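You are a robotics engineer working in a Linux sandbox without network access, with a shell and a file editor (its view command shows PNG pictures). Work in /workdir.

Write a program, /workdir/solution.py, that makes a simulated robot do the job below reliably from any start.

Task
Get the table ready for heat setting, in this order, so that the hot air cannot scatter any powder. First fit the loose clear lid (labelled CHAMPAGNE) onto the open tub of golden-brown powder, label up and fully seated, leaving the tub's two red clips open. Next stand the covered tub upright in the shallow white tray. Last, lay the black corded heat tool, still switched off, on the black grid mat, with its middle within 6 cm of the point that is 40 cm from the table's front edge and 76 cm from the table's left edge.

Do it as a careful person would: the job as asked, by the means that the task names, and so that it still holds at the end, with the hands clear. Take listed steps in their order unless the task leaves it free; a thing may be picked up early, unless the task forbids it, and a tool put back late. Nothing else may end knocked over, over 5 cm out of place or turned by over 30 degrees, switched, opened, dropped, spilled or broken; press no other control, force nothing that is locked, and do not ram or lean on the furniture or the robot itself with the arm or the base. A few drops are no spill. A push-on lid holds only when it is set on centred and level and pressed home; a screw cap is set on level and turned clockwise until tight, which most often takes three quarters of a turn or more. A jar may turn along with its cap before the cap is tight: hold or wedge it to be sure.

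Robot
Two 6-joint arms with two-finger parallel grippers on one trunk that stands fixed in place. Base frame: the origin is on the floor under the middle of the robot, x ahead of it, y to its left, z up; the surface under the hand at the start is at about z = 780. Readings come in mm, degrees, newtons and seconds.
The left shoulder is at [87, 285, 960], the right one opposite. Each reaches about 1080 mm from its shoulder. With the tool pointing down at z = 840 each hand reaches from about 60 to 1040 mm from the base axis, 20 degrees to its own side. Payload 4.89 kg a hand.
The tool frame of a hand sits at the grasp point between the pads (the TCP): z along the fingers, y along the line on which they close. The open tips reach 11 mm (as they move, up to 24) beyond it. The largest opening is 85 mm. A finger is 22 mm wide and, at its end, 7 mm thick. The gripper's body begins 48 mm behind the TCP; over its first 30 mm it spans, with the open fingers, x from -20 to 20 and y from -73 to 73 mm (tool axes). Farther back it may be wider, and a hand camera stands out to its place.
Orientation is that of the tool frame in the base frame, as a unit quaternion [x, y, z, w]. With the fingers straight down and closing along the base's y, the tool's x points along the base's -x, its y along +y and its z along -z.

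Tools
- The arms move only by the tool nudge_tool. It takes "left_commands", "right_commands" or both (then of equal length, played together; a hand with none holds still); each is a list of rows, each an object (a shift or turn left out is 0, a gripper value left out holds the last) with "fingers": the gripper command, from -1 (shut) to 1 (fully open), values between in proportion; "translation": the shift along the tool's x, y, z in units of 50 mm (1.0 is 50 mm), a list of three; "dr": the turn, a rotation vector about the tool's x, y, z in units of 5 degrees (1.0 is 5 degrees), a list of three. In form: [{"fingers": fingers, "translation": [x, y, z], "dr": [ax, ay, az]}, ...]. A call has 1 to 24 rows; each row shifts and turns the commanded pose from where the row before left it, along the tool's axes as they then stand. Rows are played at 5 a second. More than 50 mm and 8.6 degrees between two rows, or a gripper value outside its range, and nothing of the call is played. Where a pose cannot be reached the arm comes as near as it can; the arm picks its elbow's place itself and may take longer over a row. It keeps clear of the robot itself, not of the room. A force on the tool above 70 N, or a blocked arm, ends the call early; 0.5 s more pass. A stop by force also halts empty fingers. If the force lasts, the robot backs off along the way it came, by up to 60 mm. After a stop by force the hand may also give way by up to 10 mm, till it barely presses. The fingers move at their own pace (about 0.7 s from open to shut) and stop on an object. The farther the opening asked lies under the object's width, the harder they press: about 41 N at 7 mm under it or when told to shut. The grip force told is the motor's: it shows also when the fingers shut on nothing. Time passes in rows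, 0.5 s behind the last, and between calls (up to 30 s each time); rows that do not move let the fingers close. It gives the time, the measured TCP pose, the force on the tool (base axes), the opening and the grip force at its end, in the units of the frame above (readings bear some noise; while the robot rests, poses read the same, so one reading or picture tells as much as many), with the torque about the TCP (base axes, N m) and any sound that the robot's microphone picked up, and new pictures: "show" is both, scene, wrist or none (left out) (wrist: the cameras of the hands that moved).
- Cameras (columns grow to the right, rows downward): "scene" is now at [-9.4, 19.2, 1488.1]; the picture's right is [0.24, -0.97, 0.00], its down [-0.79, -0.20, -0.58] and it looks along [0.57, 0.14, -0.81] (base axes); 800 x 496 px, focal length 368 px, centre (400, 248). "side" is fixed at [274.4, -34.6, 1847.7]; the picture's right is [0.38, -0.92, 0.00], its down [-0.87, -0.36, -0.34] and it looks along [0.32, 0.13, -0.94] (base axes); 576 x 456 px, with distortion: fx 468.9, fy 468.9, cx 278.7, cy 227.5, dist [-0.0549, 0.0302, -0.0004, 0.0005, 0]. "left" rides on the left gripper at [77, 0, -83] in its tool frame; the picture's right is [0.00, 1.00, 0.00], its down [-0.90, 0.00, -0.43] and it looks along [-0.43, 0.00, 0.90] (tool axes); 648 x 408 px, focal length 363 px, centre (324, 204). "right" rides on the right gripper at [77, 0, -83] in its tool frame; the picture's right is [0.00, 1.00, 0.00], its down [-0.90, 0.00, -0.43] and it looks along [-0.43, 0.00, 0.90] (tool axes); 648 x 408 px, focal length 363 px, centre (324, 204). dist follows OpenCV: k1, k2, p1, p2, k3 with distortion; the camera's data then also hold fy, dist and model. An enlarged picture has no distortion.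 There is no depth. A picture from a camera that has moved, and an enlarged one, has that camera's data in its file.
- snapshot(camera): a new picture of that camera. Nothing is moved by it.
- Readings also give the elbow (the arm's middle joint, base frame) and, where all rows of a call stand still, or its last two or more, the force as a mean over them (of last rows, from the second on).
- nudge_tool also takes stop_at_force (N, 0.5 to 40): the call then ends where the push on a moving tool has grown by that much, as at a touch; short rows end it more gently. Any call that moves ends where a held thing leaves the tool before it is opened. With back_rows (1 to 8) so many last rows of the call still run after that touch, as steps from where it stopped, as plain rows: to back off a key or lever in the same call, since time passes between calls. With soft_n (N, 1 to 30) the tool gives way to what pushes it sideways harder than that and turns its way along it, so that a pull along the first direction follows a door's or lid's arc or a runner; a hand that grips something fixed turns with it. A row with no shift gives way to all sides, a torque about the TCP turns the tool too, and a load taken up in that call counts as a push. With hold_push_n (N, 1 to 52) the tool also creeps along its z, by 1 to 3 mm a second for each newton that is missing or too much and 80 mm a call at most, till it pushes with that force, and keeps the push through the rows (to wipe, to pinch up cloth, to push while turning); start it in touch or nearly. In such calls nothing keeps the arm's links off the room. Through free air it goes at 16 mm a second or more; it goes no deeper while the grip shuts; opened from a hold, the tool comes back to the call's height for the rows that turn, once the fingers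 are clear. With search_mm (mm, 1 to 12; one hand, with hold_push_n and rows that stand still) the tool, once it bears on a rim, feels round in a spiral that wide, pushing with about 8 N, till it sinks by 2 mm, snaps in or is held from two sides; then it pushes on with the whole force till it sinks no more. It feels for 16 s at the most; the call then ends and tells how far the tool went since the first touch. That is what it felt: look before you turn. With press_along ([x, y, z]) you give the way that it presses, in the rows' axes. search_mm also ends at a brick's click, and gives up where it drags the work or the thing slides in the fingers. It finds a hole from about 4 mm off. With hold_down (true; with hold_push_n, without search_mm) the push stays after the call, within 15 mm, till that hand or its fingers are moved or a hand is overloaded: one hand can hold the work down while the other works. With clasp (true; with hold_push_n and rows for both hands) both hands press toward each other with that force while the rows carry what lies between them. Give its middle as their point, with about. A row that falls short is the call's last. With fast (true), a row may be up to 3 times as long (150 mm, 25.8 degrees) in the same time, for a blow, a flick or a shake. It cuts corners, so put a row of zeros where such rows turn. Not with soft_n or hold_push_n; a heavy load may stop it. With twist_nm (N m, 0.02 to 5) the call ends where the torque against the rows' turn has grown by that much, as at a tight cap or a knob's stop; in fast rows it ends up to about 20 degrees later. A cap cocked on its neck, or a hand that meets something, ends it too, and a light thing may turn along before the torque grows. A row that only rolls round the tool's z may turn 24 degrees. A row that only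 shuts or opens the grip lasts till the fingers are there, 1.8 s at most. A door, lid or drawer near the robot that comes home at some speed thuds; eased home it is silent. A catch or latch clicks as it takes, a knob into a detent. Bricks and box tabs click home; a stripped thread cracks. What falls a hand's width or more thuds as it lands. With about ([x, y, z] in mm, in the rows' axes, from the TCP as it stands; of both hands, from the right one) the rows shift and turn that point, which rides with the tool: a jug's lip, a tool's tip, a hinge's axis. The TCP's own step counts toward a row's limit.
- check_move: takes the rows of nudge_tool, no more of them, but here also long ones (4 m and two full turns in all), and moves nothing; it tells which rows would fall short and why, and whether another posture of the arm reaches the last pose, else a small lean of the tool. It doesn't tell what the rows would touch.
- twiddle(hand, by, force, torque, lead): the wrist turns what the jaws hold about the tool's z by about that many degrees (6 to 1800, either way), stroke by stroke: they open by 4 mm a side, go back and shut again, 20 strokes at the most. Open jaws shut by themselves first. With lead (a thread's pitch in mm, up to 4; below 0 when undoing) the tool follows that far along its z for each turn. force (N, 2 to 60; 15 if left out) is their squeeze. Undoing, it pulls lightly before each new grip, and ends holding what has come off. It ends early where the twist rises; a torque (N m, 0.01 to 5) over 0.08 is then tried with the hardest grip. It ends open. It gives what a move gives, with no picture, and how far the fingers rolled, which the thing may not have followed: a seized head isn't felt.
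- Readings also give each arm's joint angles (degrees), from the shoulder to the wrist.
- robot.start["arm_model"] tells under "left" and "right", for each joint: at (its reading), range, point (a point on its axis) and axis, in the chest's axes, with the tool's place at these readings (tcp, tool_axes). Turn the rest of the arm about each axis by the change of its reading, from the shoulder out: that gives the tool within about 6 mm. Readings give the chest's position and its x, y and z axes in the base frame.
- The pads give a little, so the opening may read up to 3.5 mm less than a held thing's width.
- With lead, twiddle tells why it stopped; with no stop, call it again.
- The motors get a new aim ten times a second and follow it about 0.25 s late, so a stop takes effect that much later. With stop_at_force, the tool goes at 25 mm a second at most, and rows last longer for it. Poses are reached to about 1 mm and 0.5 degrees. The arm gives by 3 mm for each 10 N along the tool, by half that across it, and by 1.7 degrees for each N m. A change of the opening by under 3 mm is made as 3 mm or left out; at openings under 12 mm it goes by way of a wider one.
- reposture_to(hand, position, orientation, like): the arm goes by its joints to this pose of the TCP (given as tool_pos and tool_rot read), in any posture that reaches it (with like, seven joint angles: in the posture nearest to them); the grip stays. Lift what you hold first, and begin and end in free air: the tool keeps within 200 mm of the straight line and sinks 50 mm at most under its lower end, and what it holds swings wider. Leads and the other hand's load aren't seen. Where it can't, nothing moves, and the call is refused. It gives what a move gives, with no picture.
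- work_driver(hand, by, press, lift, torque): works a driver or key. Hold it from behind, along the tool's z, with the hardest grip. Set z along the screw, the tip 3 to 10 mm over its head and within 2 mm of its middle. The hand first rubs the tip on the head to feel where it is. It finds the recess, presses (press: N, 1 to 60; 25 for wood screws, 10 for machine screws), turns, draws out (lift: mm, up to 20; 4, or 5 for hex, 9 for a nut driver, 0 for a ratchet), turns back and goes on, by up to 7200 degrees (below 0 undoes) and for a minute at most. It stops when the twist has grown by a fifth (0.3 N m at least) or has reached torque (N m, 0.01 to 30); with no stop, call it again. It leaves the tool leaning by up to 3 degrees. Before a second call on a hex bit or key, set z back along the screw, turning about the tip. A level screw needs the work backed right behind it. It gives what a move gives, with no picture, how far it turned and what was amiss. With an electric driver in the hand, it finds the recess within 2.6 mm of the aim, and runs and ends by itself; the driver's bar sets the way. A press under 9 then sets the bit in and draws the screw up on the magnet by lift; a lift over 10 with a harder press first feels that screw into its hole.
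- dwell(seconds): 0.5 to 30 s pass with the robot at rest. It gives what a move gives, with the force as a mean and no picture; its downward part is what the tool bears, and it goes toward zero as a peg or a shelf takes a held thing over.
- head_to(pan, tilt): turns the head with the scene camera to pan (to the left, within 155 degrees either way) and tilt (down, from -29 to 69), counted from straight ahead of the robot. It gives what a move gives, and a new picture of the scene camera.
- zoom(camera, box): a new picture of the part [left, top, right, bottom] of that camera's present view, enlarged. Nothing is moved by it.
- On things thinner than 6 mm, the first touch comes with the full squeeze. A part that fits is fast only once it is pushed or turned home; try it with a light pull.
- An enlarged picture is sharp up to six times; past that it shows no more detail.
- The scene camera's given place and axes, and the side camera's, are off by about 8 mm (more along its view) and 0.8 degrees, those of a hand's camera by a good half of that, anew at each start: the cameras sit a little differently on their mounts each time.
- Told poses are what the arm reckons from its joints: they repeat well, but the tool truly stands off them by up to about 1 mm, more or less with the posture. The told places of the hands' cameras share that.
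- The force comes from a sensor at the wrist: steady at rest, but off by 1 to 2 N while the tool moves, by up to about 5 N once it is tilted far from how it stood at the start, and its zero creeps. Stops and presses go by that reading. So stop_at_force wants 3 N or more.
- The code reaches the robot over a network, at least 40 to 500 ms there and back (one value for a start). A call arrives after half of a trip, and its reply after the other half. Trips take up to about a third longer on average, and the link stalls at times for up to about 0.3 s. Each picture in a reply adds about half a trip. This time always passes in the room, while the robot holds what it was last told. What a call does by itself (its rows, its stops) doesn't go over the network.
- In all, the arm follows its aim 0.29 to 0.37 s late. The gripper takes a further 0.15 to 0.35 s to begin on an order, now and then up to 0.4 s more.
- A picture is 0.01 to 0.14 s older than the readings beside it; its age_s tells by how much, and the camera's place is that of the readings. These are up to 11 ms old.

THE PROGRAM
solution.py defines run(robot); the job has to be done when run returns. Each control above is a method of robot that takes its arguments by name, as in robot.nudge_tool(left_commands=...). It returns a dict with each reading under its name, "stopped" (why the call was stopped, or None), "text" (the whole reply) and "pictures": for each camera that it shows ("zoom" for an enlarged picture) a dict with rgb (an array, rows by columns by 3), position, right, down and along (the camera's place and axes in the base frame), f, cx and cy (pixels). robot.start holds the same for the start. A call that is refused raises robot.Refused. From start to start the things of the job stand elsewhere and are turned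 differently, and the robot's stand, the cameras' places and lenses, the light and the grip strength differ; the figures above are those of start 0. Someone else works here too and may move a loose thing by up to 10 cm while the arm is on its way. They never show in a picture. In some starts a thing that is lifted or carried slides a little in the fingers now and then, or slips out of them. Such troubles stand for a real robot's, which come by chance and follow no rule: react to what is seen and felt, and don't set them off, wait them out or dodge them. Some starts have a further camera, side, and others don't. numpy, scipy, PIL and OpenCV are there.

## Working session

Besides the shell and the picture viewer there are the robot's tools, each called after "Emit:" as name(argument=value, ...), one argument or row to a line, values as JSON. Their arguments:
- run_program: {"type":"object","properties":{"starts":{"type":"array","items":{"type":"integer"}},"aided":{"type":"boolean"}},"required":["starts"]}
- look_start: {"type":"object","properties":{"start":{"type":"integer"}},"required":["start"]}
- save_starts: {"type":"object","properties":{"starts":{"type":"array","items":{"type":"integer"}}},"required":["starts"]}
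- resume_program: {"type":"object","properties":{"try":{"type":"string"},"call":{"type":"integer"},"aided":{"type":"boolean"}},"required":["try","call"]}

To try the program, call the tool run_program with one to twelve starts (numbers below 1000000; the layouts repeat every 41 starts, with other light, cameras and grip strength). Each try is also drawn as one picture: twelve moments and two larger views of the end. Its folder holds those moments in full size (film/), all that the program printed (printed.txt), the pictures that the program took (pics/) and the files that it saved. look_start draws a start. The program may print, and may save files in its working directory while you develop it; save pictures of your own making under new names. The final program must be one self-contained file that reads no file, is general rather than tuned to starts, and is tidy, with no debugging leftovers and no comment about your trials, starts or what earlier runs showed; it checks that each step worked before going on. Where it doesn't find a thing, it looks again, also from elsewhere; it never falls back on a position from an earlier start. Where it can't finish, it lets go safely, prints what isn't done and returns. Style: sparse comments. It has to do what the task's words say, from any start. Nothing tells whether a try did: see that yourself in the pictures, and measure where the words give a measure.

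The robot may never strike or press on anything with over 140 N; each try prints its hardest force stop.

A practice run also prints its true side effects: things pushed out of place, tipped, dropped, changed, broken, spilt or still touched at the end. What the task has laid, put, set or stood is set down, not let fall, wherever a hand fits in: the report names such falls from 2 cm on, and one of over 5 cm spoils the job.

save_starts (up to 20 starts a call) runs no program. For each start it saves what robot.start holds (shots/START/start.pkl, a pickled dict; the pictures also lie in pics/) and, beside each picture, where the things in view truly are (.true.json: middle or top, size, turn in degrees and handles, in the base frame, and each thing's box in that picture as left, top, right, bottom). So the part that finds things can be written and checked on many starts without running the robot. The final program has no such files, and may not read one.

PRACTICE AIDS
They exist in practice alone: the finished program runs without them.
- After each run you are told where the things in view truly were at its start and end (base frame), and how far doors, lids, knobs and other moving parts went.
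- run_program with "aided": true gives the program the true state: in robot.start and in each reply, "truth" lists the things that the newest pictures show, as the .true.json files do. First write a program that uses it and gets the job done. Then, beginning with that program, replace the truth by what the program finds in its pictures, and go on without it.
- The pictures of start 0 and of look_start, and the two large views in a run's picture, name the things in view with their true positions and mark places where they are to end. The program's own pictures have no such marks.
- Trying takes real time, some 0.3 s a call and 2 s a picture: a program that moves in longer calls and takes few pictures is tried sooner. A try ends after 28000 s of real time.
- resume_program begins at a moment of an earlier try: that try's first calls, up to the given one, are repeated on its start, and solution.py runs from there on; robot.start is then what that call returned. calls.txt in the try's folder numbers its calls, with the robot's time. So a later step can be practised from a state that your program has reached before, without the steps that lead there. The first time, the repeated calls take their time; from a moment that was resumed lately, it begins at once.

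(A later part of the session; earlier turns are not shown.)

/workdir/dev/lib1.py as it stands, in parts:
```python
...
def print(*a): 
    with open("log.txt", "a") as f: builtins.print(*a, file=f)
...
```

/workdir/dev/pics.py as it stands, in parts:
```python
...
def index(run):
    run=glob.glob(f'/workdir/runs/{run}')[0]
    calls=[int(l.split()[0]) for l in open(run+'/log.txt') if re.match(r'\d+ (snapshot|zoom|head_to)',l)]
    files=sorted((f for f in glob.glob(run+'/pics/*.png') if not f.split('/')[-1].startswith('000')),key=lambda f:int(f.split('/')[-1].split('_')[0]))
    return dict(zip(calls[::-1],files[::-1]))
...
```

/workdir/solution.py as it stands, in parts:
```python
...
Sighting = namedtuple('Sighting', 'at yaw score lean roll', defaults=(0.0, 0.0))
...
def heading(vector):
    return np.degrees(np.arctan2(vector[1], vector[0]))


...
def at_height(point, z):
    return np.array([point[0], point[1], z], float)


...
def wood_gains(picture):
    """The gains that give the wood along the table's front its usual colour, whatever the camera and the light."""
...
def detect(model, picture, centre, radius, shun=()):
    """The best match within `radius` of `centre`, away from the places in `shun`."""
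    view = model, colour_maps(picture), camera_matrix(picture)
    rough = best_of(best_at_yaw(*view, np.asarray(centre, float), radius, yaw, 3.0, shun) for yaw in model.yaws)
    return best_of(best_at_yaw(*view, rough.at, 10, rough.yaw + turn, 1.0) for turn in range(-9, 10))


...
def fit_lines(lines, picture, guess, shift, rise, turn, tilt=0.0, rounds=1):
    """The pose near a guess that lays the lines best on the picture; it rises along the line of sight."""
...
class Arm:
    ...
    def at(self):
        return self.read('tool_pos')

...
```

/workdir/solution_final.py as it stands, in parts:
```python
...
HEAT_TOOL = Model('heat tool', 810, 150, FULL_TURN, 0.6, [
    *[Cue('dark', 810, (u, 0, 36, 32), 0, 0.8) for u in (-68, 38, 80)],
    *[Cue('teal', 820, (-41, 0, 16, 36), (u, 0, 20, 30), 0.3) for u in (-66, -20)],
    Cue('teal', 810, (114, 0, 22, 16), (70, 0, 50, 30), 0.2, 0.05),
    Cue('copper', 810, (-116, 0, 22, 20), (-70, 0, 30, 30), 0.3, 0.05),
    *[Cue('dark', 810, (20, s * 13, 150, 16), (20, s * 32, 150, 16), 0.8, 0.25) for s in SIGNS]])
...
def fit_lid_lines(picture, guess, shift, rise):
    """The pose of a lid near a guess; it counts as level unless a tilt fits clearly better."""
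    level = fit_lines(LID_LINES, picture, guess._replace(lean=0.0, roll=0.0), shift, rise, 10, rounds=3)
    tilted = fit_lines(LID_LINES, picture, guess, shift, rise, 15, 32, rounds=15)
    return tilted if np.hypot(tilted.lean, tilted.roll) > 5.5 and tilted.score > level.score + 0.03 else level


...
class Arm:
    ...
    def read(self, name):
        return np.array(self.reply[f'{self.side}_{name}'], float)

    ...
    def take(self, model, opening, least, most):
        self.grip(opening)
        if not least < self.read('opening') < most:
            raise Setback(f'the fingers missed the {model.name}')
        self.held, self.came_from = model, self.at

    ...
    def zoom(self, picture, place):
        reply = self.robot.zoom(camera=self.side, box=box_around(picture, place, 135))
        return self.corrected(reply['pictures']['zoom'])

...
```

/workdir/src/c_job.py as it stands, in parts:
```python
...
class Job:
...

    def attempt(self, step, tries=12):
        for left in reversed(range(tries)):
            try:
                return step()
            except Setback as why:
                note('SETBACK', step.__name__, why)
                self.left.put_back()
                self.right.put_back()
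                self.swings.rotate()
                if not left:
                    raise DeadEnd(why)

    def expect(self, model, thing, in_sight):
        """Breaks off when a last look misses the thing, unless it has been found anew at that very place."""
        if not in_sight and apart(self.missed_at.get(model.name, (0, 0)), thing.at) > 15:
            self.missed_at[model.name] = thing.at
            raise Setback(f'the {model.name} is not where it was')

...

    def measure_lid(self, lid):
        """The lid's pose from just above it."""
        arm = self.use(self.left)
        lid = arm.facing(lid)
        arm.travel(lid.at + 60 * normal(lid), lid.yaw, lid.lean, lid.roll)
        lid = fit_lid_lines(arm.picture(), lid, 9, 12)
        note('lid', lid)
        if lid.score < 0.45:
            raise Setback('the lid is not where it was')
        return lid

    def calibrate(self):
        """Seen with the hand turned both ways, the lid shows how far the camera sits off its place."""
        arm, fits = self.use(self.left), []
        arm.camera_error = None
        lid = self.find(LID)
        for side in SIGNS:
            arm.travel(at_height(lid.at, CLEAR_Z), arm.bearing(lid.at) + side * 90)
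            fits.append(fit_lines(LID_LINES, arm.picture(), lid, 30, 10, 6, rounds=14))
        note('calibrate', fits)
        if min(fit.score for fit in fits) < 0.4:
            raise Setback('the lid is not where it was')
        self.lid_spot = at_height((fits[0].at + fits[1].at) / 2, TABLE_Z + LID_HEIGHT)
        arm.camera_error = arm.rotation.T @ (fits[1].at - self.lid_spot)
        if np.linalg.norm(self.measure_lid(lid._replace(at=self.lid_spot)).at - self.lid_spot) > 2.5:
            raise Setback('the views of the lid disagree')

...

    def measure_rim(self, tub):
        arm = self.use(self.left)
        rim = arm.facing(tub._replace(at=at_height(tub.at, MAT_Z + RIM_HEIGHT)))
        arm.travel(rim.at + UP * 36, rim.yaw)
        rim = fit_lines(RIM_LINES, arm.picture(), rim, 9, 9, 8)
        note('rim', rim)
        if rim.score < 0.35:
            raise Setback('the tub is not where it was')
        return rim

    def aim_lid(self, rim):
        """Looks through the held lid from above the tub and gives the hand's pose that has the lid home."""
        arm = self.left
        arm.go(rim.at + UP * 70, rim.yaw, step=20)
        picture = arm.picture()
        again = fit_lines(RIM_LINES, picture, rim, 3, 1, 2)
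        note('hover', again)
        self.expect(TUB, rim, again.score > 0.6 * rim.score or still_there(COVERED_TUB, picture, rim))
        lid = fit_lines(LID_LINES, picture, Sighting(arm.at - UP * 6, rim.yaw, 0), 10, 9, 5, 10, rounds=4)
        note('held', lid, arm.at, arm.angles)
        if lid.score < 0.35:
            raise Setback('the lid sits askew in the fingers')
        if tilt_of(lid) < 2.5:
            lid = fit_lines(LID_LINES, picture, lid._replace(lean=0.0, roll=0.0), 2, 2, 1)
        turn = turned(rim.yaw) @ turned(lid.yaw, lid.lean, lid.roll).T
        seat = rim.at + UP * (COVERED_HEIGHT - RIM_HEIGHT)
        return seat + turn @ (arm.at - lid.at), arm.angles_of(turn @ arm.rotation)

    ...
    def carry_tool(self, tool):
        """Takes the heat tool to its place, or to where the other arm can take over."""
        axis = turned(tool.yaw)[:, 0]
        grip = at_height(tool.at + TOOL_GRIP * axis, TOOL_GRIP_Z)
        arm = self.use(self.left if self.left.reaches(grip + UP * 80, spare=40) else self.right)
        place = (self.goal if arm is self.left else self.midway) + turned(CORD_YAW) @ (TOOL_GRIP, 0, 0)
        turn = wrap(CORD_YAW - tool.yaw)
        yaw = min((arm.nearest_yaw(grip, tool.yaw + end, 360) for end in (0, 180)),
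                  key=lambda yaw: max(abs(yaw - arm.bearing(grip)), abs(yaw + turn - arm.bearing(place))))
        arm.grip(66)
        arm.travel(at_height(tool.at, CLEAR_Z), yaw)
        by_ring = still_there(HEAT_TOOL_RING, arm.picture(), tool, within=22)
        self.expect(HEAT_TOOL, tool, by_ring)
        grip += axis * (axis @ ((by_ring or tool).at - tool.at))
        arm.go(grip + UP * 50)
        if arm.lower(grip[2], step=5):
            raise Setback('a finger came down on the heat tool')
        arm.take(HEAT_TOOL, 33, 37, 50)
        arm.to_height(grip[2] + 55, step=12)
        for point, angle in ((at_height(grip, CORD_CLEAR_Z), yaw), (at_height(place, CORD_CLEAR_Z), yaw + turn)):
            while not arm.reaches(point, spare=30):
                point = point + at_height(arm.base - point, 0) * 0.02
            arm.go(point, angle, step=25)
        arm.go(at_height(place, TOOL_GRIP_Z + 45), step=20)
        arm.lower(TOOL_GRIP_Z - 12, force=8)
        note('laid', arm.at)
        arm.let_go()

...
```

View /workdir/v/final2.png

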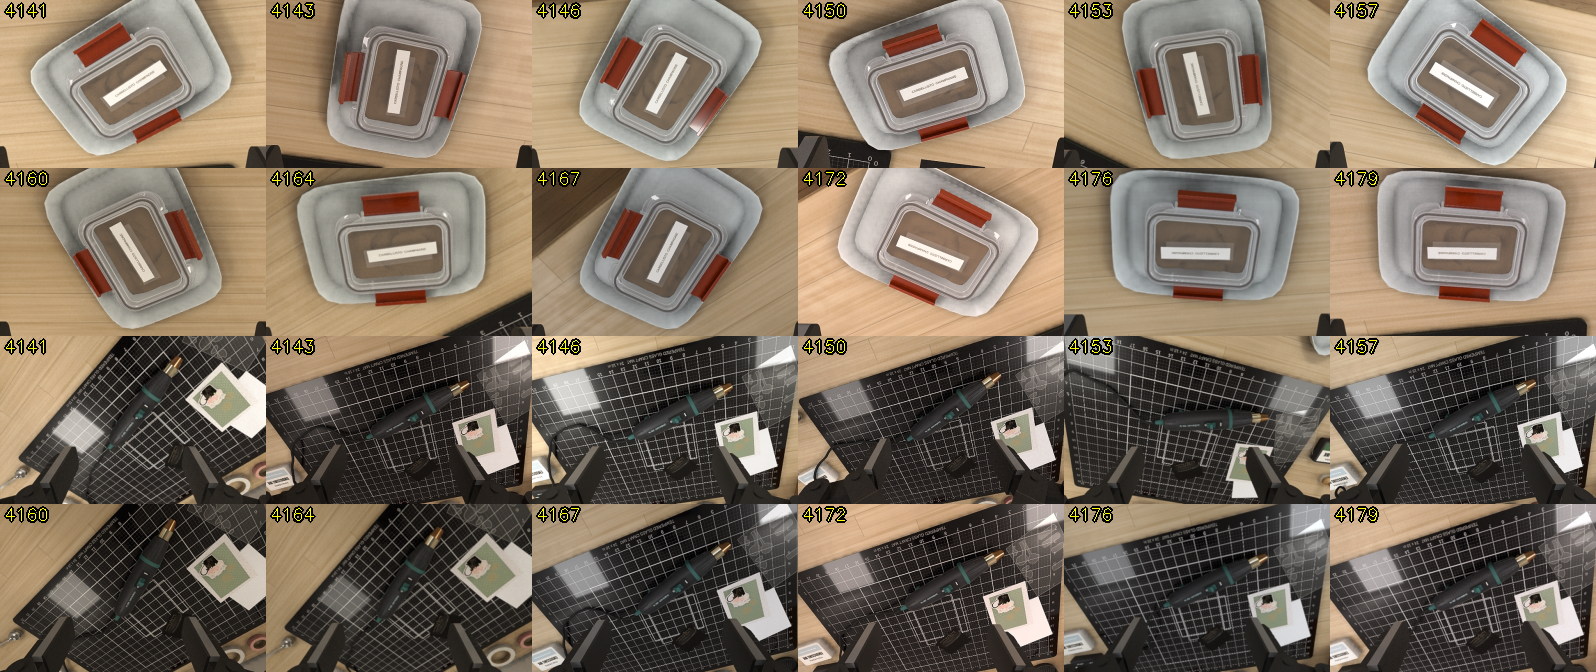

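View /workdir/v/s4153.png

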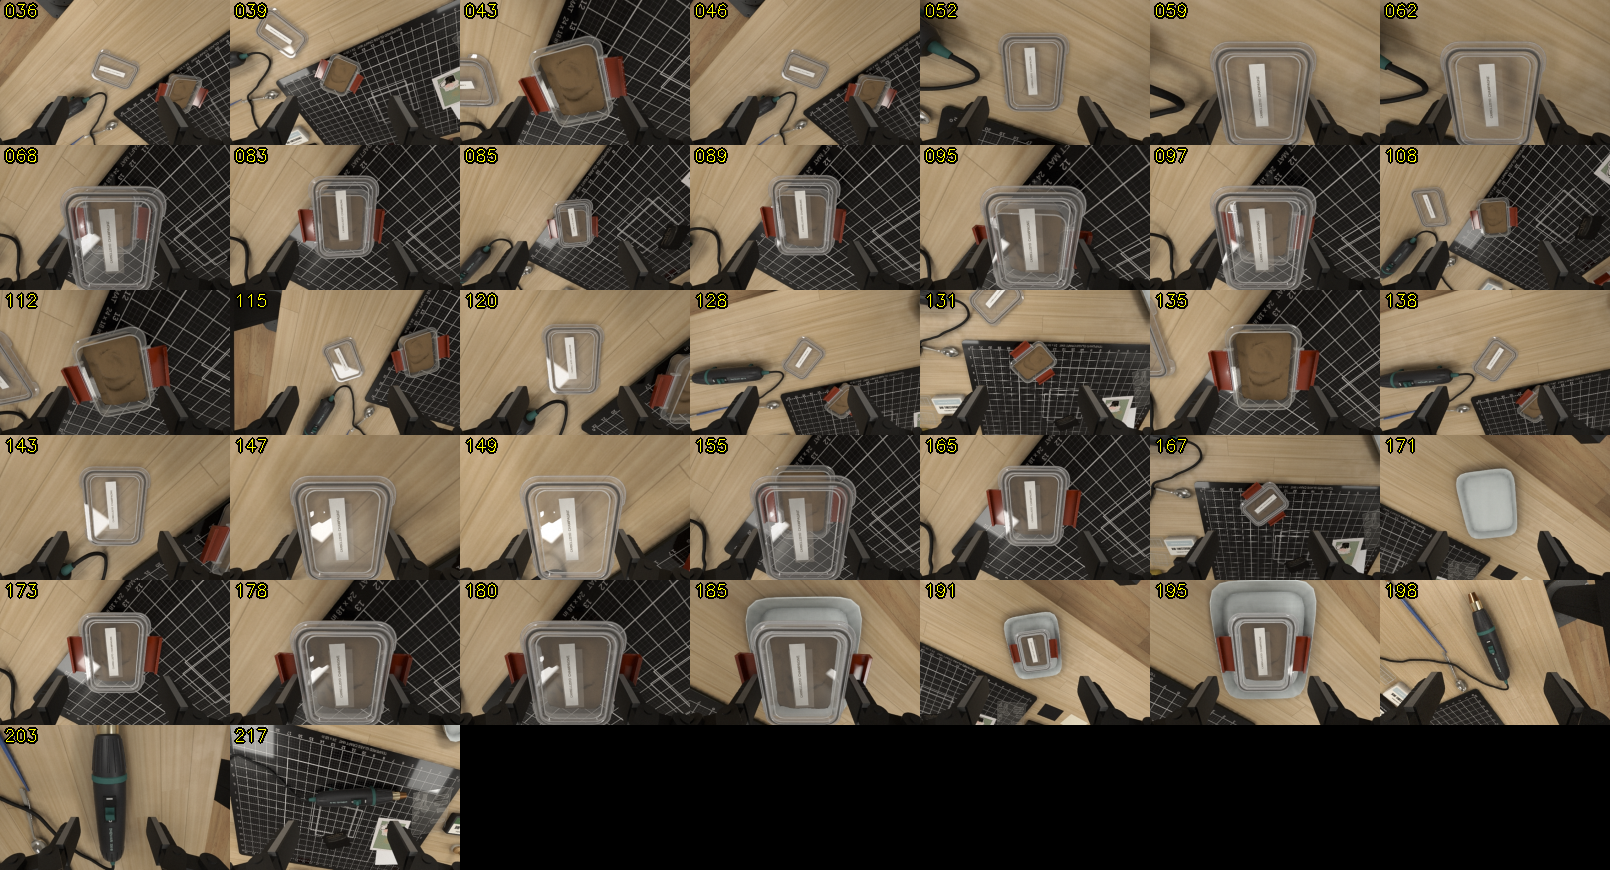

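View /workdir/v/s4160.png

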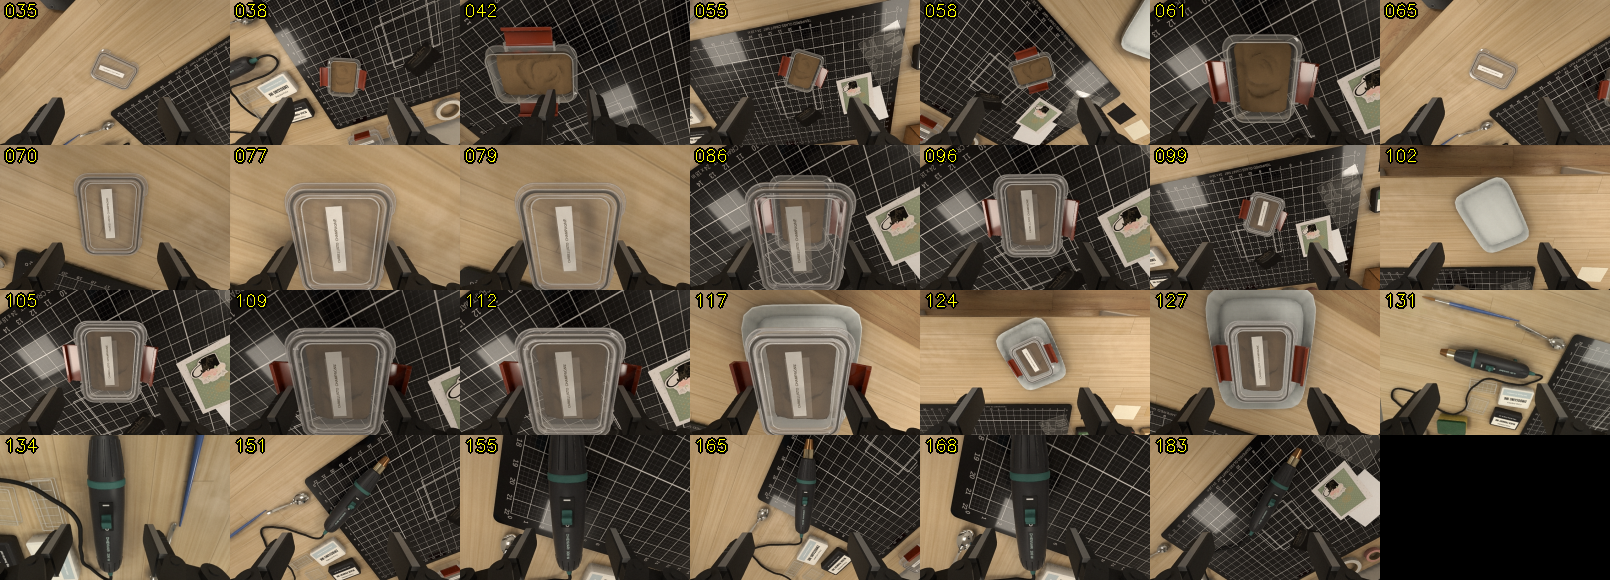

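View /workdir/v/s4164.png

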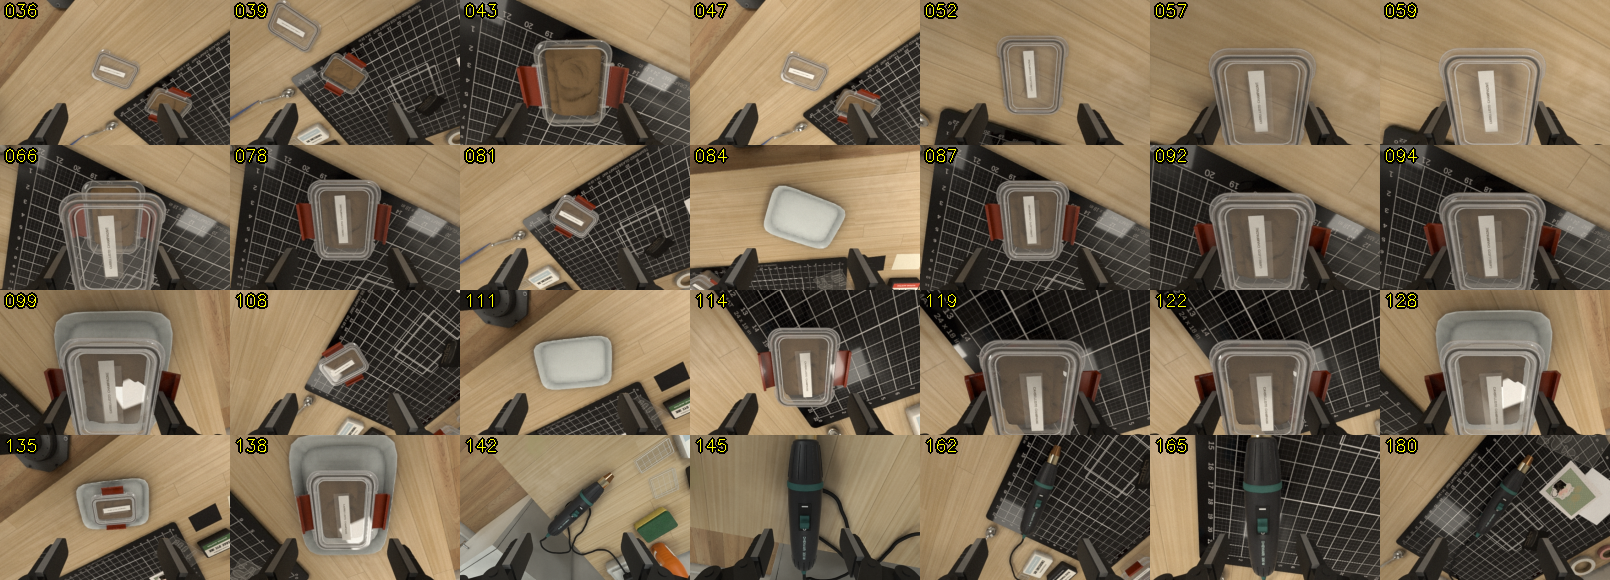

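```bash
cd /workdir && cat > dev/r4153.py <<'EOF'
import sys,json,cv2,numpy as np,time
sys.path.insert(0,'/workdir')
import solution as S
def load(p):
    j=json.load(open(p.replace('.png','.json'))); j['rgb']=cv2.imread(p)[...,::-1].copy(); j['position']=np.array(j['position']); return j
d='runs/026_start4153/pics/'
import glob
g=S.wood_gains(load(sorted(glob.glob(d+'00[3-7]_left.png'))[0])); print(g)
for view,close in (('039','043'),('108','112'),('131','135')):
    v=dict(load(d+view+'_left.png'),gains=g); c=dict(load(d+close+'_left.png'),gains=g)
    t=S.detect(S.TUB,v,np.array([623,140,820.]),170); print(view,t)
    guess=t._replace(at=S.at_height(t.at,828))
    for turn,rounds,shift in ((8,1,9),(25,4,12)):
        t0=time.time(); r=S.fit_lines(S.RIM_LINES,c,guess,shift,9,turn,rounds=rounds); print('  ',turn,r.at.round(1),round(r.yaw,1),round(r.score,3),round(time.time()-t0,2))
EOF
python3 dev/r4153.py; ls dev; grep -h "rim" runs/01[6-9]_*/log.txt runs/01[6-9]_*/printed.txt 2>/dev/null | head -20; grep -n "note" src/c_job.py | head -40
```

```text
[0.98412698 0.96969697 0.97692308]
039 Sighting(at=array([618.80361786, 141.28296277, 820.        ]), yaw=np.float64(116.0), score=0.8443913229903486, lean=0.0, roll=0.0)
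   8 [623.2 139.3 825.3] 127.5 0.257 0.18
   25 [621.7 137.5 825.4] 131.4 0.87 0.32
108 Sighting(at=array([614.80384758, 142.19615242, 820.        ]), yaw=np.float64(116.0), score=0.7860307241522559, lean=0.0, roll=0.0)
   8 [618.1 146.4 833.1] 130.9 0.676 0.14
   25 [621.1 138.  825.3] 131.0 0.843 0.33
131 Sighting(at=array([622.65602431, 137.08144985, 820.        ]), yaw=np.float64(130.5), score=0.9643922500574856, lean=0.0, roll=0.0)
   8 [621.8 137.6 825.3] 131.0 0.847 0.14
   25 [621.8 137.6 825.3] 131.0 0.847 0.32
colors.py
dims.py
ex1.py
ex2.py
ex3.py
ex4.py
ex5.py
lg.py
lib0.py
lib1.py
mont.py
mont2.py
pics.py
r4153.py
t1.py
t10.py
t11.py
t12.py
t13.py
t14.py
t15.py
t2.py
t3.py
t4.py
t5.py
t6.py
t7.py
t8.py
t9.py
vis.py
  # rim ([793.8 234.5 827.4] 41.72 0.84 0.00 0.00)
  # rim ([746.2 235.4 826.8] -37.53 0.83 0.00 0.00)
  # rim ([746.2 235.5 826.9] -37.58 0.83 0.00 0.00)
  # rim ([786.5  99.  827.1] 65.45 0.79 0.00 0.00)
  # rim ([721.1 169.3 827.4] 8.37 0.88 0.00 0.00)
  # rim ([654.3  51.8 827. ] -120.41 0.89 0.00 0.00)
  # rim ([795.3 241.4 827.2] 53.85 0.91 0.00 0.00)
  # rim ([643.7 244.9 827. ] 42.12 0.89 0.00 0.00)
  # rim ([751.2 237.4 826.9] 13.95 0.92 0.00 0.00)
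  # rim ([727.6 179.  826.5] -25.55 0.88 0.00 0.00)
  # rim ([743.2 229.1 827.1] 22.36 0.92 0.00 0.00)
  # rim ([839.8 301.5 827.3] -1.90 0.81 0.00 0.00)
  # rim ([783.7  34.9 827.5] -66.47 0.76 0.00 0.00)
  # rim ([817.9  62.6 827.5] 5.87 0.88 0.00 0.00)
  # rim ([795.4 242.1 827.5] 36.58 0.90 0.00 0.00)
  # rim ([756.8  95.3 827.2] -82.46 0.89 0.00 0.00)
  # rim ([834.4 170.  827.3] -103.69 0.80 0.00 0.00)
  # rim ([827.6 185.1 826.9] 69.52 0.82 0.00 0.00)
  # rim ([751.4 -24.5 816.3] -3.83 0.91 0.00 0.00)
  # rim ([750.9 -24.5 816.2] -3.96 0.92 0.00 0.00)
39:                note('SETBACK', step.__name__, why)
58:            note('detour', detour)
79:                note('candidate', model.name, place, seen)
100:                note('spot', seen, lid)
117:            note('inspect', model.name, place, seen)
139:            note('edge', seen)
149:        note('gains', self.left.gains * 100, self.right.gains * 100, self.scene['gains'] * 100)
160:        note('goal', self.goal, self.corner, front)
168:        note('lid', lid)
181:        note('calibrate', fits)
203:        note('clips', (before & after).sum(), (before | after).sum())
229:        note('pinch', arm.side, at, yaw, lean)
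256:        note('rim', rim)
267:        note('hover', again)
270:        note('held', lid, arm.at, arm.angles)
286:            note('touch', u, v, arm.at - home)
292:                        note('press', arm.at - home, arm.heard_snap)
325:        note('tray around', tray)
338:        note('floor', arm.at)
349:            note('off', off)
386:        note('laid', arm.at)
```

View /workdir/runs/026_start4153/pics/039_left.png

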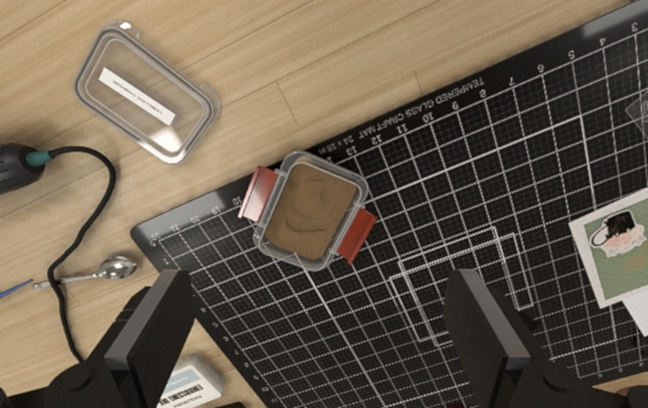

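```bash
cd /workdir && grep -h "# rim" runs/0*/log.txt 2>/dev/null | sed 's/.*\]//' | awk '{print $2}' | sort -n | head -14 | tr '\n' ' '; echo; grep -h "# rim" runs/0*/log.txt | wc -l; grep -h "# lid " runs/01[6-9]*/log.txt | sed 's/.*\]//' | awk '{print $2}' | sort -n | head -14 | tr '\n' ' '; echo; cat >> dev/r4153.py <<'EOF'
print('lid')
for z,close in (('116','120'),('139','143'),('047','052')):
    zs=sorted(glob.glob(d+'*zoom.png')); z=[p for p in zs if p[-12:-9]<close][-1]
    c=dict(load(d+close+'_left.png'),gains=g); zz=dict(load(z),gains=g)
    v=[p for p in sorted(glob.glob(d+'*left.png')) if p[-12:-9]<z[-12:-9]][-1]; v=dict(load(v),gains=g)
    seen=S.detect(S.LID_LABEL,v,np.array([470,50,792.]),170)
    if seen.score<0.75: seen=S.detect(S.LID,v,np.array([470,50,792.]),170)
    a=S.fit_lid_lines(zz,seen,13,28); b=S.fit_lid_lines(c,a,9,12)
    for t in (seen,a,b): print(close,t.at.round(1),*np.round(t[1:],2))
EOF
python3 dev/r4153.py | sed -n '/^lid/,$p'; sed -n 94,106p runs/026_start4153/calls.txt
```

```text
0.00 0.00 0.00 0.00 0.62 0.67 0.68 0.72 0.73 0.76 0.76 0.79 0.80 0.81 
76
0.56 0.60 0.61 0.62 0.62 0.64 0.64 0.65 0.65 0.66 0.66 0.66 0.66 0.67 
lid
120 [459.1  52.9 812. ] 120.0 0.91 0.0 0.0
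120 [464.3  53.7 813.2] 129.95 0.47 0.0 0.0
120 [461.5  52.9 801.4] 130.33 0.48 0.0 0.0
143 [451.6  52.8 812. ] 134.0 0.97 0.0 0.0
143 [469.4  46.9 791.8] 130.37 0.77 0.0 0.0
143 [469.1  47.4 789.6] 130.38 0.66 0.0 0.0
052 [455.3  49.6 812. ] 28.0 0.97 0.0 0.0
052 [468.5  47.5 791.6] 24.76 0.69 0.0 0.0
052 [471.6  48.4 789.7] 24.75 0.82 0.0 0.0
94 170.5 s nudge_tool
95 171.6 s nudge_tool
96 171.9 s snapshot
97 175.1 s nudge_tool
98 177.0 s nudge_tool
99 178.5 s nudge_tool
100 180.0 s nudge_tool
101 181.5 s nudge_tool
102 183.4 s nudge_tool
103 183.7 s snapshot
104 184.3 s zoom
105 187.9 s nudge_tool
106 188.2 s snapshot
```

View /workdir/runs/026_start4153/pics/120_left.png

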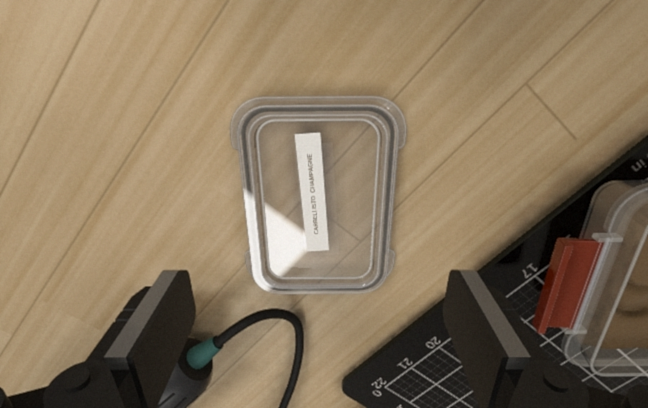

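```bash
cd /workdir && cat > dev/rimtest.py <<'EOF'
import sys,json,cv2,numpy as np,glob,os
os.environ['OMP_NUM_THREADS']='1'
sys.path.insert(0,'/workdir')
import solution as S
from multiprocessing import Pool
cv2.setNumThreads(1)
def load(p):
    j=json.load(open(p.replace('.png','.json'))); j['rgb']=cv2.imread(p)[...,::-1].copy(); j['position']=np.array(j['position']); j['gains']=np.ones(3); return j
def cands():
    for js in sorted(glob.glob('runs/01[6-9]_*/pics/*_left.json')+glob.glob('runs/02[06]_*/pics/*_left.json')):
        j=json.load(open(js))
        if abs(j['position'][2]-947)<1.6 and abs(j['along'][2]+0.903)<0.01: yield js.replace('.json','.png')
def one(p):
    c=load(p); y=np.array(c['right']); x=np.cross(y,[0,0,-1.]); tcp=c['position']-77*x-np.array([0,0,83.])
    guess=S.Sighting(S.at_height(tcp,828),S.heading(-x),0)
    ref=S.fit_lines(S.RIM_LINES,c,guess,12,9,25,rounds=30)
    rng=np.random.default_rng(abs(hash(p))%1000); out=[]
    for k in range(4):
        g=ref._replace(at=S.at_height(ref.at+[*rng.uniform(-8,8,2),0],828),yaw=ref.yaw+rng.uniform(-19,19))
        row=[]
        for args,r in (((9,9,8),1),((12,9,25),10)):
            f=S.fit_lines(S.RIM_LINES,c,g,*args,rounds=r); row.append((np.linalg.norm(f.at-ref.at),abs(f.yaw-ref.yaw),f.score))
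        out.append(row)
    return p,ref,guess,np.array(out)
if __name__=='__main__':
    R=Pool(os.cpu_count()).map(one,list(cands()))
    good=[r for r in R if r[1].score>0.55]; print(len(R),'pictures',len(good),'with a rim; scores',np.sort([r[1].score for r in R])[:12].round(2))
    print('guess yaw errors',np.sort([abs(r[1].yaw-r[2].yaw) for r in good])[-8:].round(1),'z',np.percentile([r[1].at[2] for r in good],[0,10,50,90,100]).round(1))
    A=np.concatenate([r[3] for r in good])
    for i,n in enumerate(('old','new')):
        bad=(A[:,i,0]>1)|(A[:,i,1]>1); print(n,'bad',bad.sum(),'of',len(A),'scores of bad',np.sort(A[bad,i,2])[-6:].round(2))
    for r in R:
        if r[1].score<0.7 or (r[3][:,1,0]>1).any(): print(r[0],r[1].at.round(1),round(r[1].score,2),r[3][:,1].round(2).tolist())
EOF
nproc; time python3 dev/rimtest.py
python3 - <<'EOF'
import sys; sys.path.insert(0,'/workdir'); sys.path.insert(0,'/workdir/dev')
import numpy as np, solution as S
from rimtest import load
c=load('/workdir/runs/026_start4153/pics/120_left.png')
print(S.fit_lid_lines(c,S.Sighting(np.array([461.5,52.9,801.4]),130.3,0),9,12))
EOF
```

```text
2
133 pictures 101 with a rim; scores [0.28 0.34 0.36 0.38 0.41 0.42 0.42 0.43 0.44 0.45 0.46 0.46]
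guess yaw errors [ 3.1  3.1  3.6  4.2  6.3  9.5 14.3 15.4] z [821.  823.6 829.8 838.  841. ]
old bad 159 of 404 scores of bad [0.71 0.71 0.72 0.72 0.74 0.76]
new bad 13 of 404 scores of bad [0.55 0.56 0.57 0.57 0.57 0.59]
runs/016_start1/pics/120_left.png [470.9 415.2 836. ] 0.54 [[0.05, 0.03, 0.54], [0.04, 0.01, 0.54], [0.04, 0.0, 0.54], [0.07, 0.04, 0.54]]
runs/016_start1020/pics/165_left.png [457.6 256.3 830.6] 0.28 [[15.46, 0.08, 0.38], [13.27, 0.21, 0.37], [15.45, 0.09, 0.38], [15.5, 0.16, 0.38]]
runs/016_start1022/pics/099_left.png [494.  352.6 837.1] 0.47 [[0.02, 0.01, 0.47], [0.02, 0.02, 0.47], [0.0, 0.02, 0.47], [0.07, 0.02, 0.47]]
runs/016_start21/pics/097_left.png [464.1 366.7 840.2] 0.52 [[5.02, 0.25, 0.49], [5.07, 0.27, 0.49], [0.09, 0.03, 0.52], [5.06, 0.24, 0.49]]
runs/016_start29/pics/201_left.png [516.  465.2 838.7] 0.55 [[0.05, 0.02, 0.55], [0.01, 0.02, 0.55], [9.15, 0.07, 0.53], [3.61, 0.09, 0.5]]
runs/016_start40/pics/097_left.png [404.7 477.4 833.4] 0.45 [[6.5, 0.68, 0.48], [6.53, 0.66, 0.48], [0.03, 0.03, 0.45], [6.55, 0.69, 0.48]]
runs/017_start2052/pics/114_left.png [522.5 494.2 833.7] 0.53 [[0.02, 0.05, 0.53], [0.02, 0.0, 0.53], [0.05, 0.04, 0.53], [7.3, 0.02, 0.57]]
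runs/017_start2053/pics/115_left.png [473.5 251.8 832.9] 0.58 [[0.1, 0.05, 0.58], [0.03, 0.02, 0.58], [0.03, 0.02, 0.58], [0.02, 0.02, 0.58]]
runs/017_start2054/pics/100_left.png [426.4 511.6 838.5] 0.51 [[9.17, 0.05, 0.52], [3.89, 0.04, 0.51], [3.92, 0.09, 0.51], [9.2, 0.06, 0.52]]
runs/017_start2056/pics/101_left.png [429.7 208.  823.3] 0.59 [[0.02, 0.05, 0.59], [0.05, 0.03, 0.59], [0.05, 0.08, 0.59], [0.03, 0.08, 0.59]]
runs/017_start2060/pics/101_left.png [530.2 330.2 834.2] 0.5 [[0.07, 0.06, 0.5], [5.48, 0.15, 0.52], [7.34, 0.06, 0.57], [0.02, 0.04, 0.5]]
runs/017_start2061/pics/100_left.png [454.5 343.1 837.6] 0.58 [[0.02, 0.02, 0.58], [0.05, 0.03, 0.58], [0.01, 0.01, 0.58], [0.01, 0.06, 0.58]]
runs/017_start2063/pics/103_left.png [438.4 426.6 836.6] 0.49 [[0.02, 0.05, 0.49], [5.3, 0.05, 0.49], [5.28, 0.01, 0.49], [0.06, 0.05, 0.48]]
runs/017_start2065/pics/117_left.png [429.2 305.2 837.7] 0.46 [[5.96, 0.32, 0.5], [3.91, 0.07, 0.46], [7.2, 0.28, 0.5], [0.01, 0.02, 0.46]]
runs/017_start2071/pics/101_left.png [459.8 358.6 839.7] 0.57 [[0.01, 0.01, 0.57], [6.93, 0.38, 0.57], [0.02, 0.0, 0.57], [11.24, 0.02, 0.57]]
runs/018_start2050/pics/101_left.png [484.9 402.  839.3] 0.53 [[6.62, 0.94, 0.53], [6.7, 0.94, 0.53], [6.65, 0.94, 0.53], [6.69, 0.94, 0.53]]
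runs/018_start2064/pics/108_left.png [468.4 397.1 822.7] 0.41 [[3.0, 0.33, 0.43], [2.99, 0.3, 0.43], [23.57, 0.04, 0.44], [2.96, 0.33, 0.43]]
runs/018_start2066/pics/101_left.png [382.2 478.2 840.3] 0.43 [[0.04, 0.02, 0.43], [3.56, 0.0, 0.46], [3.52, 0.0, 0.46], [10.24, 0.59, 0.34]]
runs/018_start2067/pics/119_left.png [403.6 183.6 838.4] 0.58 [[0.04, 0.03, 0.58], [0.04, 0.02, 0.58], [0.07, 0.0, 0.58], [0.03, 0.02, 0.58]]
runs/018_start2068/pics/118_left.png [483.8 276.2 833. ] 0.51 [[7.36, 0.34, 0.53], [0.03, 0.03, 0.51], [7.33, 0.34, 0.53], [7.35, 0.33, 0.53]]
runs/018_start2069/pics/131_left.png [426.3 410.1 837.8] 0.42 [[0.05, 0.02, 0.42], [0.05, 0.03, 0.42], [0.05, 0.03, 0.42], [0.06, 0.11, 0.42]]
runs/018_start2077/pics/042_left.png [821.8 287.8 829. ] 0.62 [[0.03, 0.03, 0.62], [0.03, 0.02, 0.62], [0.04, 0.02, 0.62], [0.03, 0.0, 0.62]]
runs/018_start2080/pics/120_left.png [408.8 311.3 835.1] 0.55 [[0.04, 0.02, 0.55], [0.06, 0.02, 0.55], [0.07, 0.01, 0.55], [0.1, 0.0, 0.55]]
runs/019_start2057/pics/118_left.png [373.4 217.7 836.3] 0.51 [[0.04, 0.05, 0.51], [0.03, 0.06, 0.51], [0.01, 0.0, 0.51], [0.03, 0.05, 0.51]]
runs/019_start2072/pics/145_left.png [521.4 176.6 841.5] 0.51 [[3.59, 0.05, 0.5], [0.03, 0.0, 0.51], [0.05, 0.01, 0.51], [7.42, 0.06, 0.42]]
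runs/019_start2079/pics/119_left.png [523.2 475.  838.4] 0.63 [[0.04, 0.02, 0.63], [0.02, 0.0, 0.63], [0.03, 0.01, 0.63], [5.42, 0.06, 0.55]]
runs/019_start2083/pics/101_left.png [499.7 413.9 839.6] 0.65 [[0.06, 0.0, 0.65], [0.03, 0.05, 0.65], [7.12, 0.25, 0.57], [0.01, 0.0, 0.65]]
runs/019_start2087/pics/126_left.png [424.7 437.8 841.6] 0.48 [[3.17, 0.19, 0.49], [9.97, 0.12, 0.46], [3.23, 0.12, 0.49], [8.37, 0.05, 0.45]]
runs/019_start34/pics/098_left.png [393.4 423.5 836.2] 0.57 [[7.14, 0.05, 0.56], [0.05, 0.04, 0.57], [0.02, 0.08, 0.57], [0.03, 0.07, 0.57]]
runs/019_start35/pics/100_left.png [466.2 368.1 839.8] 0.51 [[4.05, 0.16, 0.5], [0.05, 0.0, 0.51], [4.05, 0.14, 0.5], [0.05, 0.01, 0.51]]
runs/020_start4103/pics/215_left.png [470.8 248.4 836.3] 0.58 [[0.05, 0.01, 0.58], [0.04, 0.02, 0.58], [0.05, 0.03, 0.58], [0.02, 0.01, 0.58]]
runs/020_start4107/pics/118_left.png [365.3 218.9 841. ] 0.58 [[3.23, 0.27, 0.55], [6.79, 0.1, 0.54], [0.05, 0.02, 0.58], [0.04, 0.01, 0.58]]
runs/020_start4110/pics/099_left.png [519.  337.9 837.5] 0.5 [[7.76, 0.21, 0.52], [0.04, 0.01, 0.5], [0.05, 0.0, 0.5], [7.78, 0.2, 0.52]]
runs/020_start4114/pics/100_left.png [471.2 388.  839. ] 0.46 [[6.26, 0.06, 0.43], [0.03, 0.07, 0.46], [6.27, 0.08, 0.43], [0.07, 0.03, 0.46]]
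runs/020_start4117/pics/118_left.png [403.7 181.2 835.3] 0.36 [[3.99, 0.01, 0.45], [7.32, 0.06, 0.54], [7.26, 0.07, 0.54], [7.33, 0.06, 0.54]]
runs/020_start4124/pics/098_left.png [367.3 376.3 837.7] 0.5 [[0.02, 0.07, 0.5], [0.03, 0.04, 0.5], [7.15, 0.2, 0.58], [0.04, 0.06, 0.5]]
runs/020_start4129/pics/116_left.png [523.8 471.5 836.5] 0.42 [[8.86, 0.23, 0.51], [3.77, 0.51, 0.49], [3.79, 0.48, 0.49], [3.77, 0.52, 0.49]]
runs/020_start4133/pics/102_left.png [496.6 424.2 839.3] 0.56 [[7.84, 0.14, 0.51], [4.2, 0.24, 0.5], [7.85, 0.1, 0.51], [6.75, 0.12, 0.59]]
runs/020_start4136/pics/116_left.png [449.1 250.  837.9] 0.52 [[4.48, 0.09, 0.45], [0.06, 0.02, 0.52], [0.03, 0.02, 0.52], [0.04, 0.05, 0.52]]
runs/020_start4139/pics/118_left.png [552.7 220.5 831.4] 0.54 [[0.02, 0.01, 0.54], [6.76, 0.0, 0.54], [0.06, 0.05, 0.54], [11.42, 0.25, 0.57]]
runs/026_start4153/pics/185_left.png [403.2 425.9 838.8] 0.54 [[3.7, 0.14, 0.5], [7.31, 0.05, 0.55], [7.33, 0.09, 0.55], [7.3, 0.09, 0.55]]
runs/026_start4157/pics/102_left.png [373.5 471.7 837.5] 0.55 [[0.05, 0.04, 0.55], [0.03, 0.04, 0.55], [0.04, 0.05, 0.55], [0.05, 0.08, 0.55]]
runs/026_start4164/pics/099_left.png [474.4 367.8 840.8] 0.44 [[7.72, 0.12, 0.37], [0.19, 0.05, 0.44], [6.81, 0.01, 0.48], [6.82, 0.01, 0.47]]
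runs/026_start4167/pics/117_left.png [399.5 165.6 839.6] 0.34 [[10.37, 0.5, 0.36], [10.26, 0.49, 0.36], [29.57, 0.2, 0.35], [0.09, 0.06, 0.34]]
runs/026_start4172/pics/117_left.png [381.7 233.9 837. ] 0.47 [[7.58, 0.14, 0.48], [6.85, 0.34, 0.52], [7.59, 0.15, 0.48], [6.29, 0.07, 0.48]]
runs/026_start4179/pics/102_left.png [477.6 353.2 841. ] 0.38 [[14.58, 0.08, 0.39], [14.53, 0.09, 0.39], [14.63, 0.11, 0.39], [11.77, 0.46, 0.48]]
Sighting(at=array([468.85658225,  47.40456058, 789.82458504]), yaw=np.float64(130.38851845495947), score=0.602669073705443, lean=np.float64(0.0), roll=np.float64(0.0))
real	6m23.344s
user	9m50.376s
sys	0m56.460s
```

```bash
cd /workdir && python3 - <<'EOF'
def sub(path, old, new):
    s=open(path).read(); assert s.count(old)==1,(path,old,s.count(old)); open(path,'w').write(s.replace(old,new))
p='src/c_job.py'
s=open(p).read()
for a,b in ((s.index('    def attempt'),s.index('    def expect')),(s.index('    def measure_lid'),s.index('    def calibrate')),(s.index('    def measure_rim'),s.index('    def aim_lid')),(s.index("        arm.take(HEAT_TOOL"),s.index('def run'))): print(s[a:b])
EOF
```

```text
    def attempt(self, step, tries=12):
        for left in reversed(range(tries)):
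            try:
                return step()
            except Setback as why:
                note('SETBACK', step.__name__, why)
                self.left.put_back()
                self.right.put_back()
                self.swings.rotate()
                if not left:
                    raise DeadEnd(why)


    def measure_lid(self, lid):
        """The lid's pose from just above it."""
        arm = self.use(self.left)
        lid = arm.facing(lid)
        arm.travel(lid.at + 60 * normal(lid), lid.yaw, lid.lean, lid.roll)
        lid = fit_lid_lines(arm.picture(), lid, 9, 12)
        note('lid', lid)
        if lid.score < 0.45:
            raise Setback('the lid is not where it was')
        return lid


    def measure_rim(self, tub):
        arm = self.use(self.left)
        rim = arm.facing(tub._replace(at=at_height(tub.at, MAT_Z + RIM_HEIGHT)))
        arm.travel(rim.at + UP * 36, rim.yaw)
        rim = fit_lines(RIM_LINES, arm.picture(), rim, 9, 9, 8)
        note('rim', rim)
        if rim.score < 0.35:
            raise Setback('the tub is not where it was')
        return rim


        arm.take(HEAT_TOOL, 33, 37, 50)
        arm.to_height(grip[2] + 55, step=12)
        for point, angle in ((at_height(grip, CORD_CLEAR_Z), yaw), (at_height(place, CORD_CLEAR_Z), yaw + turn)):
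            while not arm.reaches(point, spare=30):
                point = point + at_height(arm.base - point, 0) * 0.02
            arm.go(point, angle, step=25)
        arm.go(at_height(place, TOOL_GRIP_Z + 45), step=20)
        arm.lower(TOOL_GRIP_Z - 12, force=8)
        note('laid', arm.at)
        arm.let_go()

    def lay_tool(self):
        for _ in range(6):
            tool = self.find(HEAT_TOOL)
            if apart(tool.at, self.goal) < 30:
                return
            self.carry_tool(tool)
        raise DeadEnd('the heat tool is not at its place')
```

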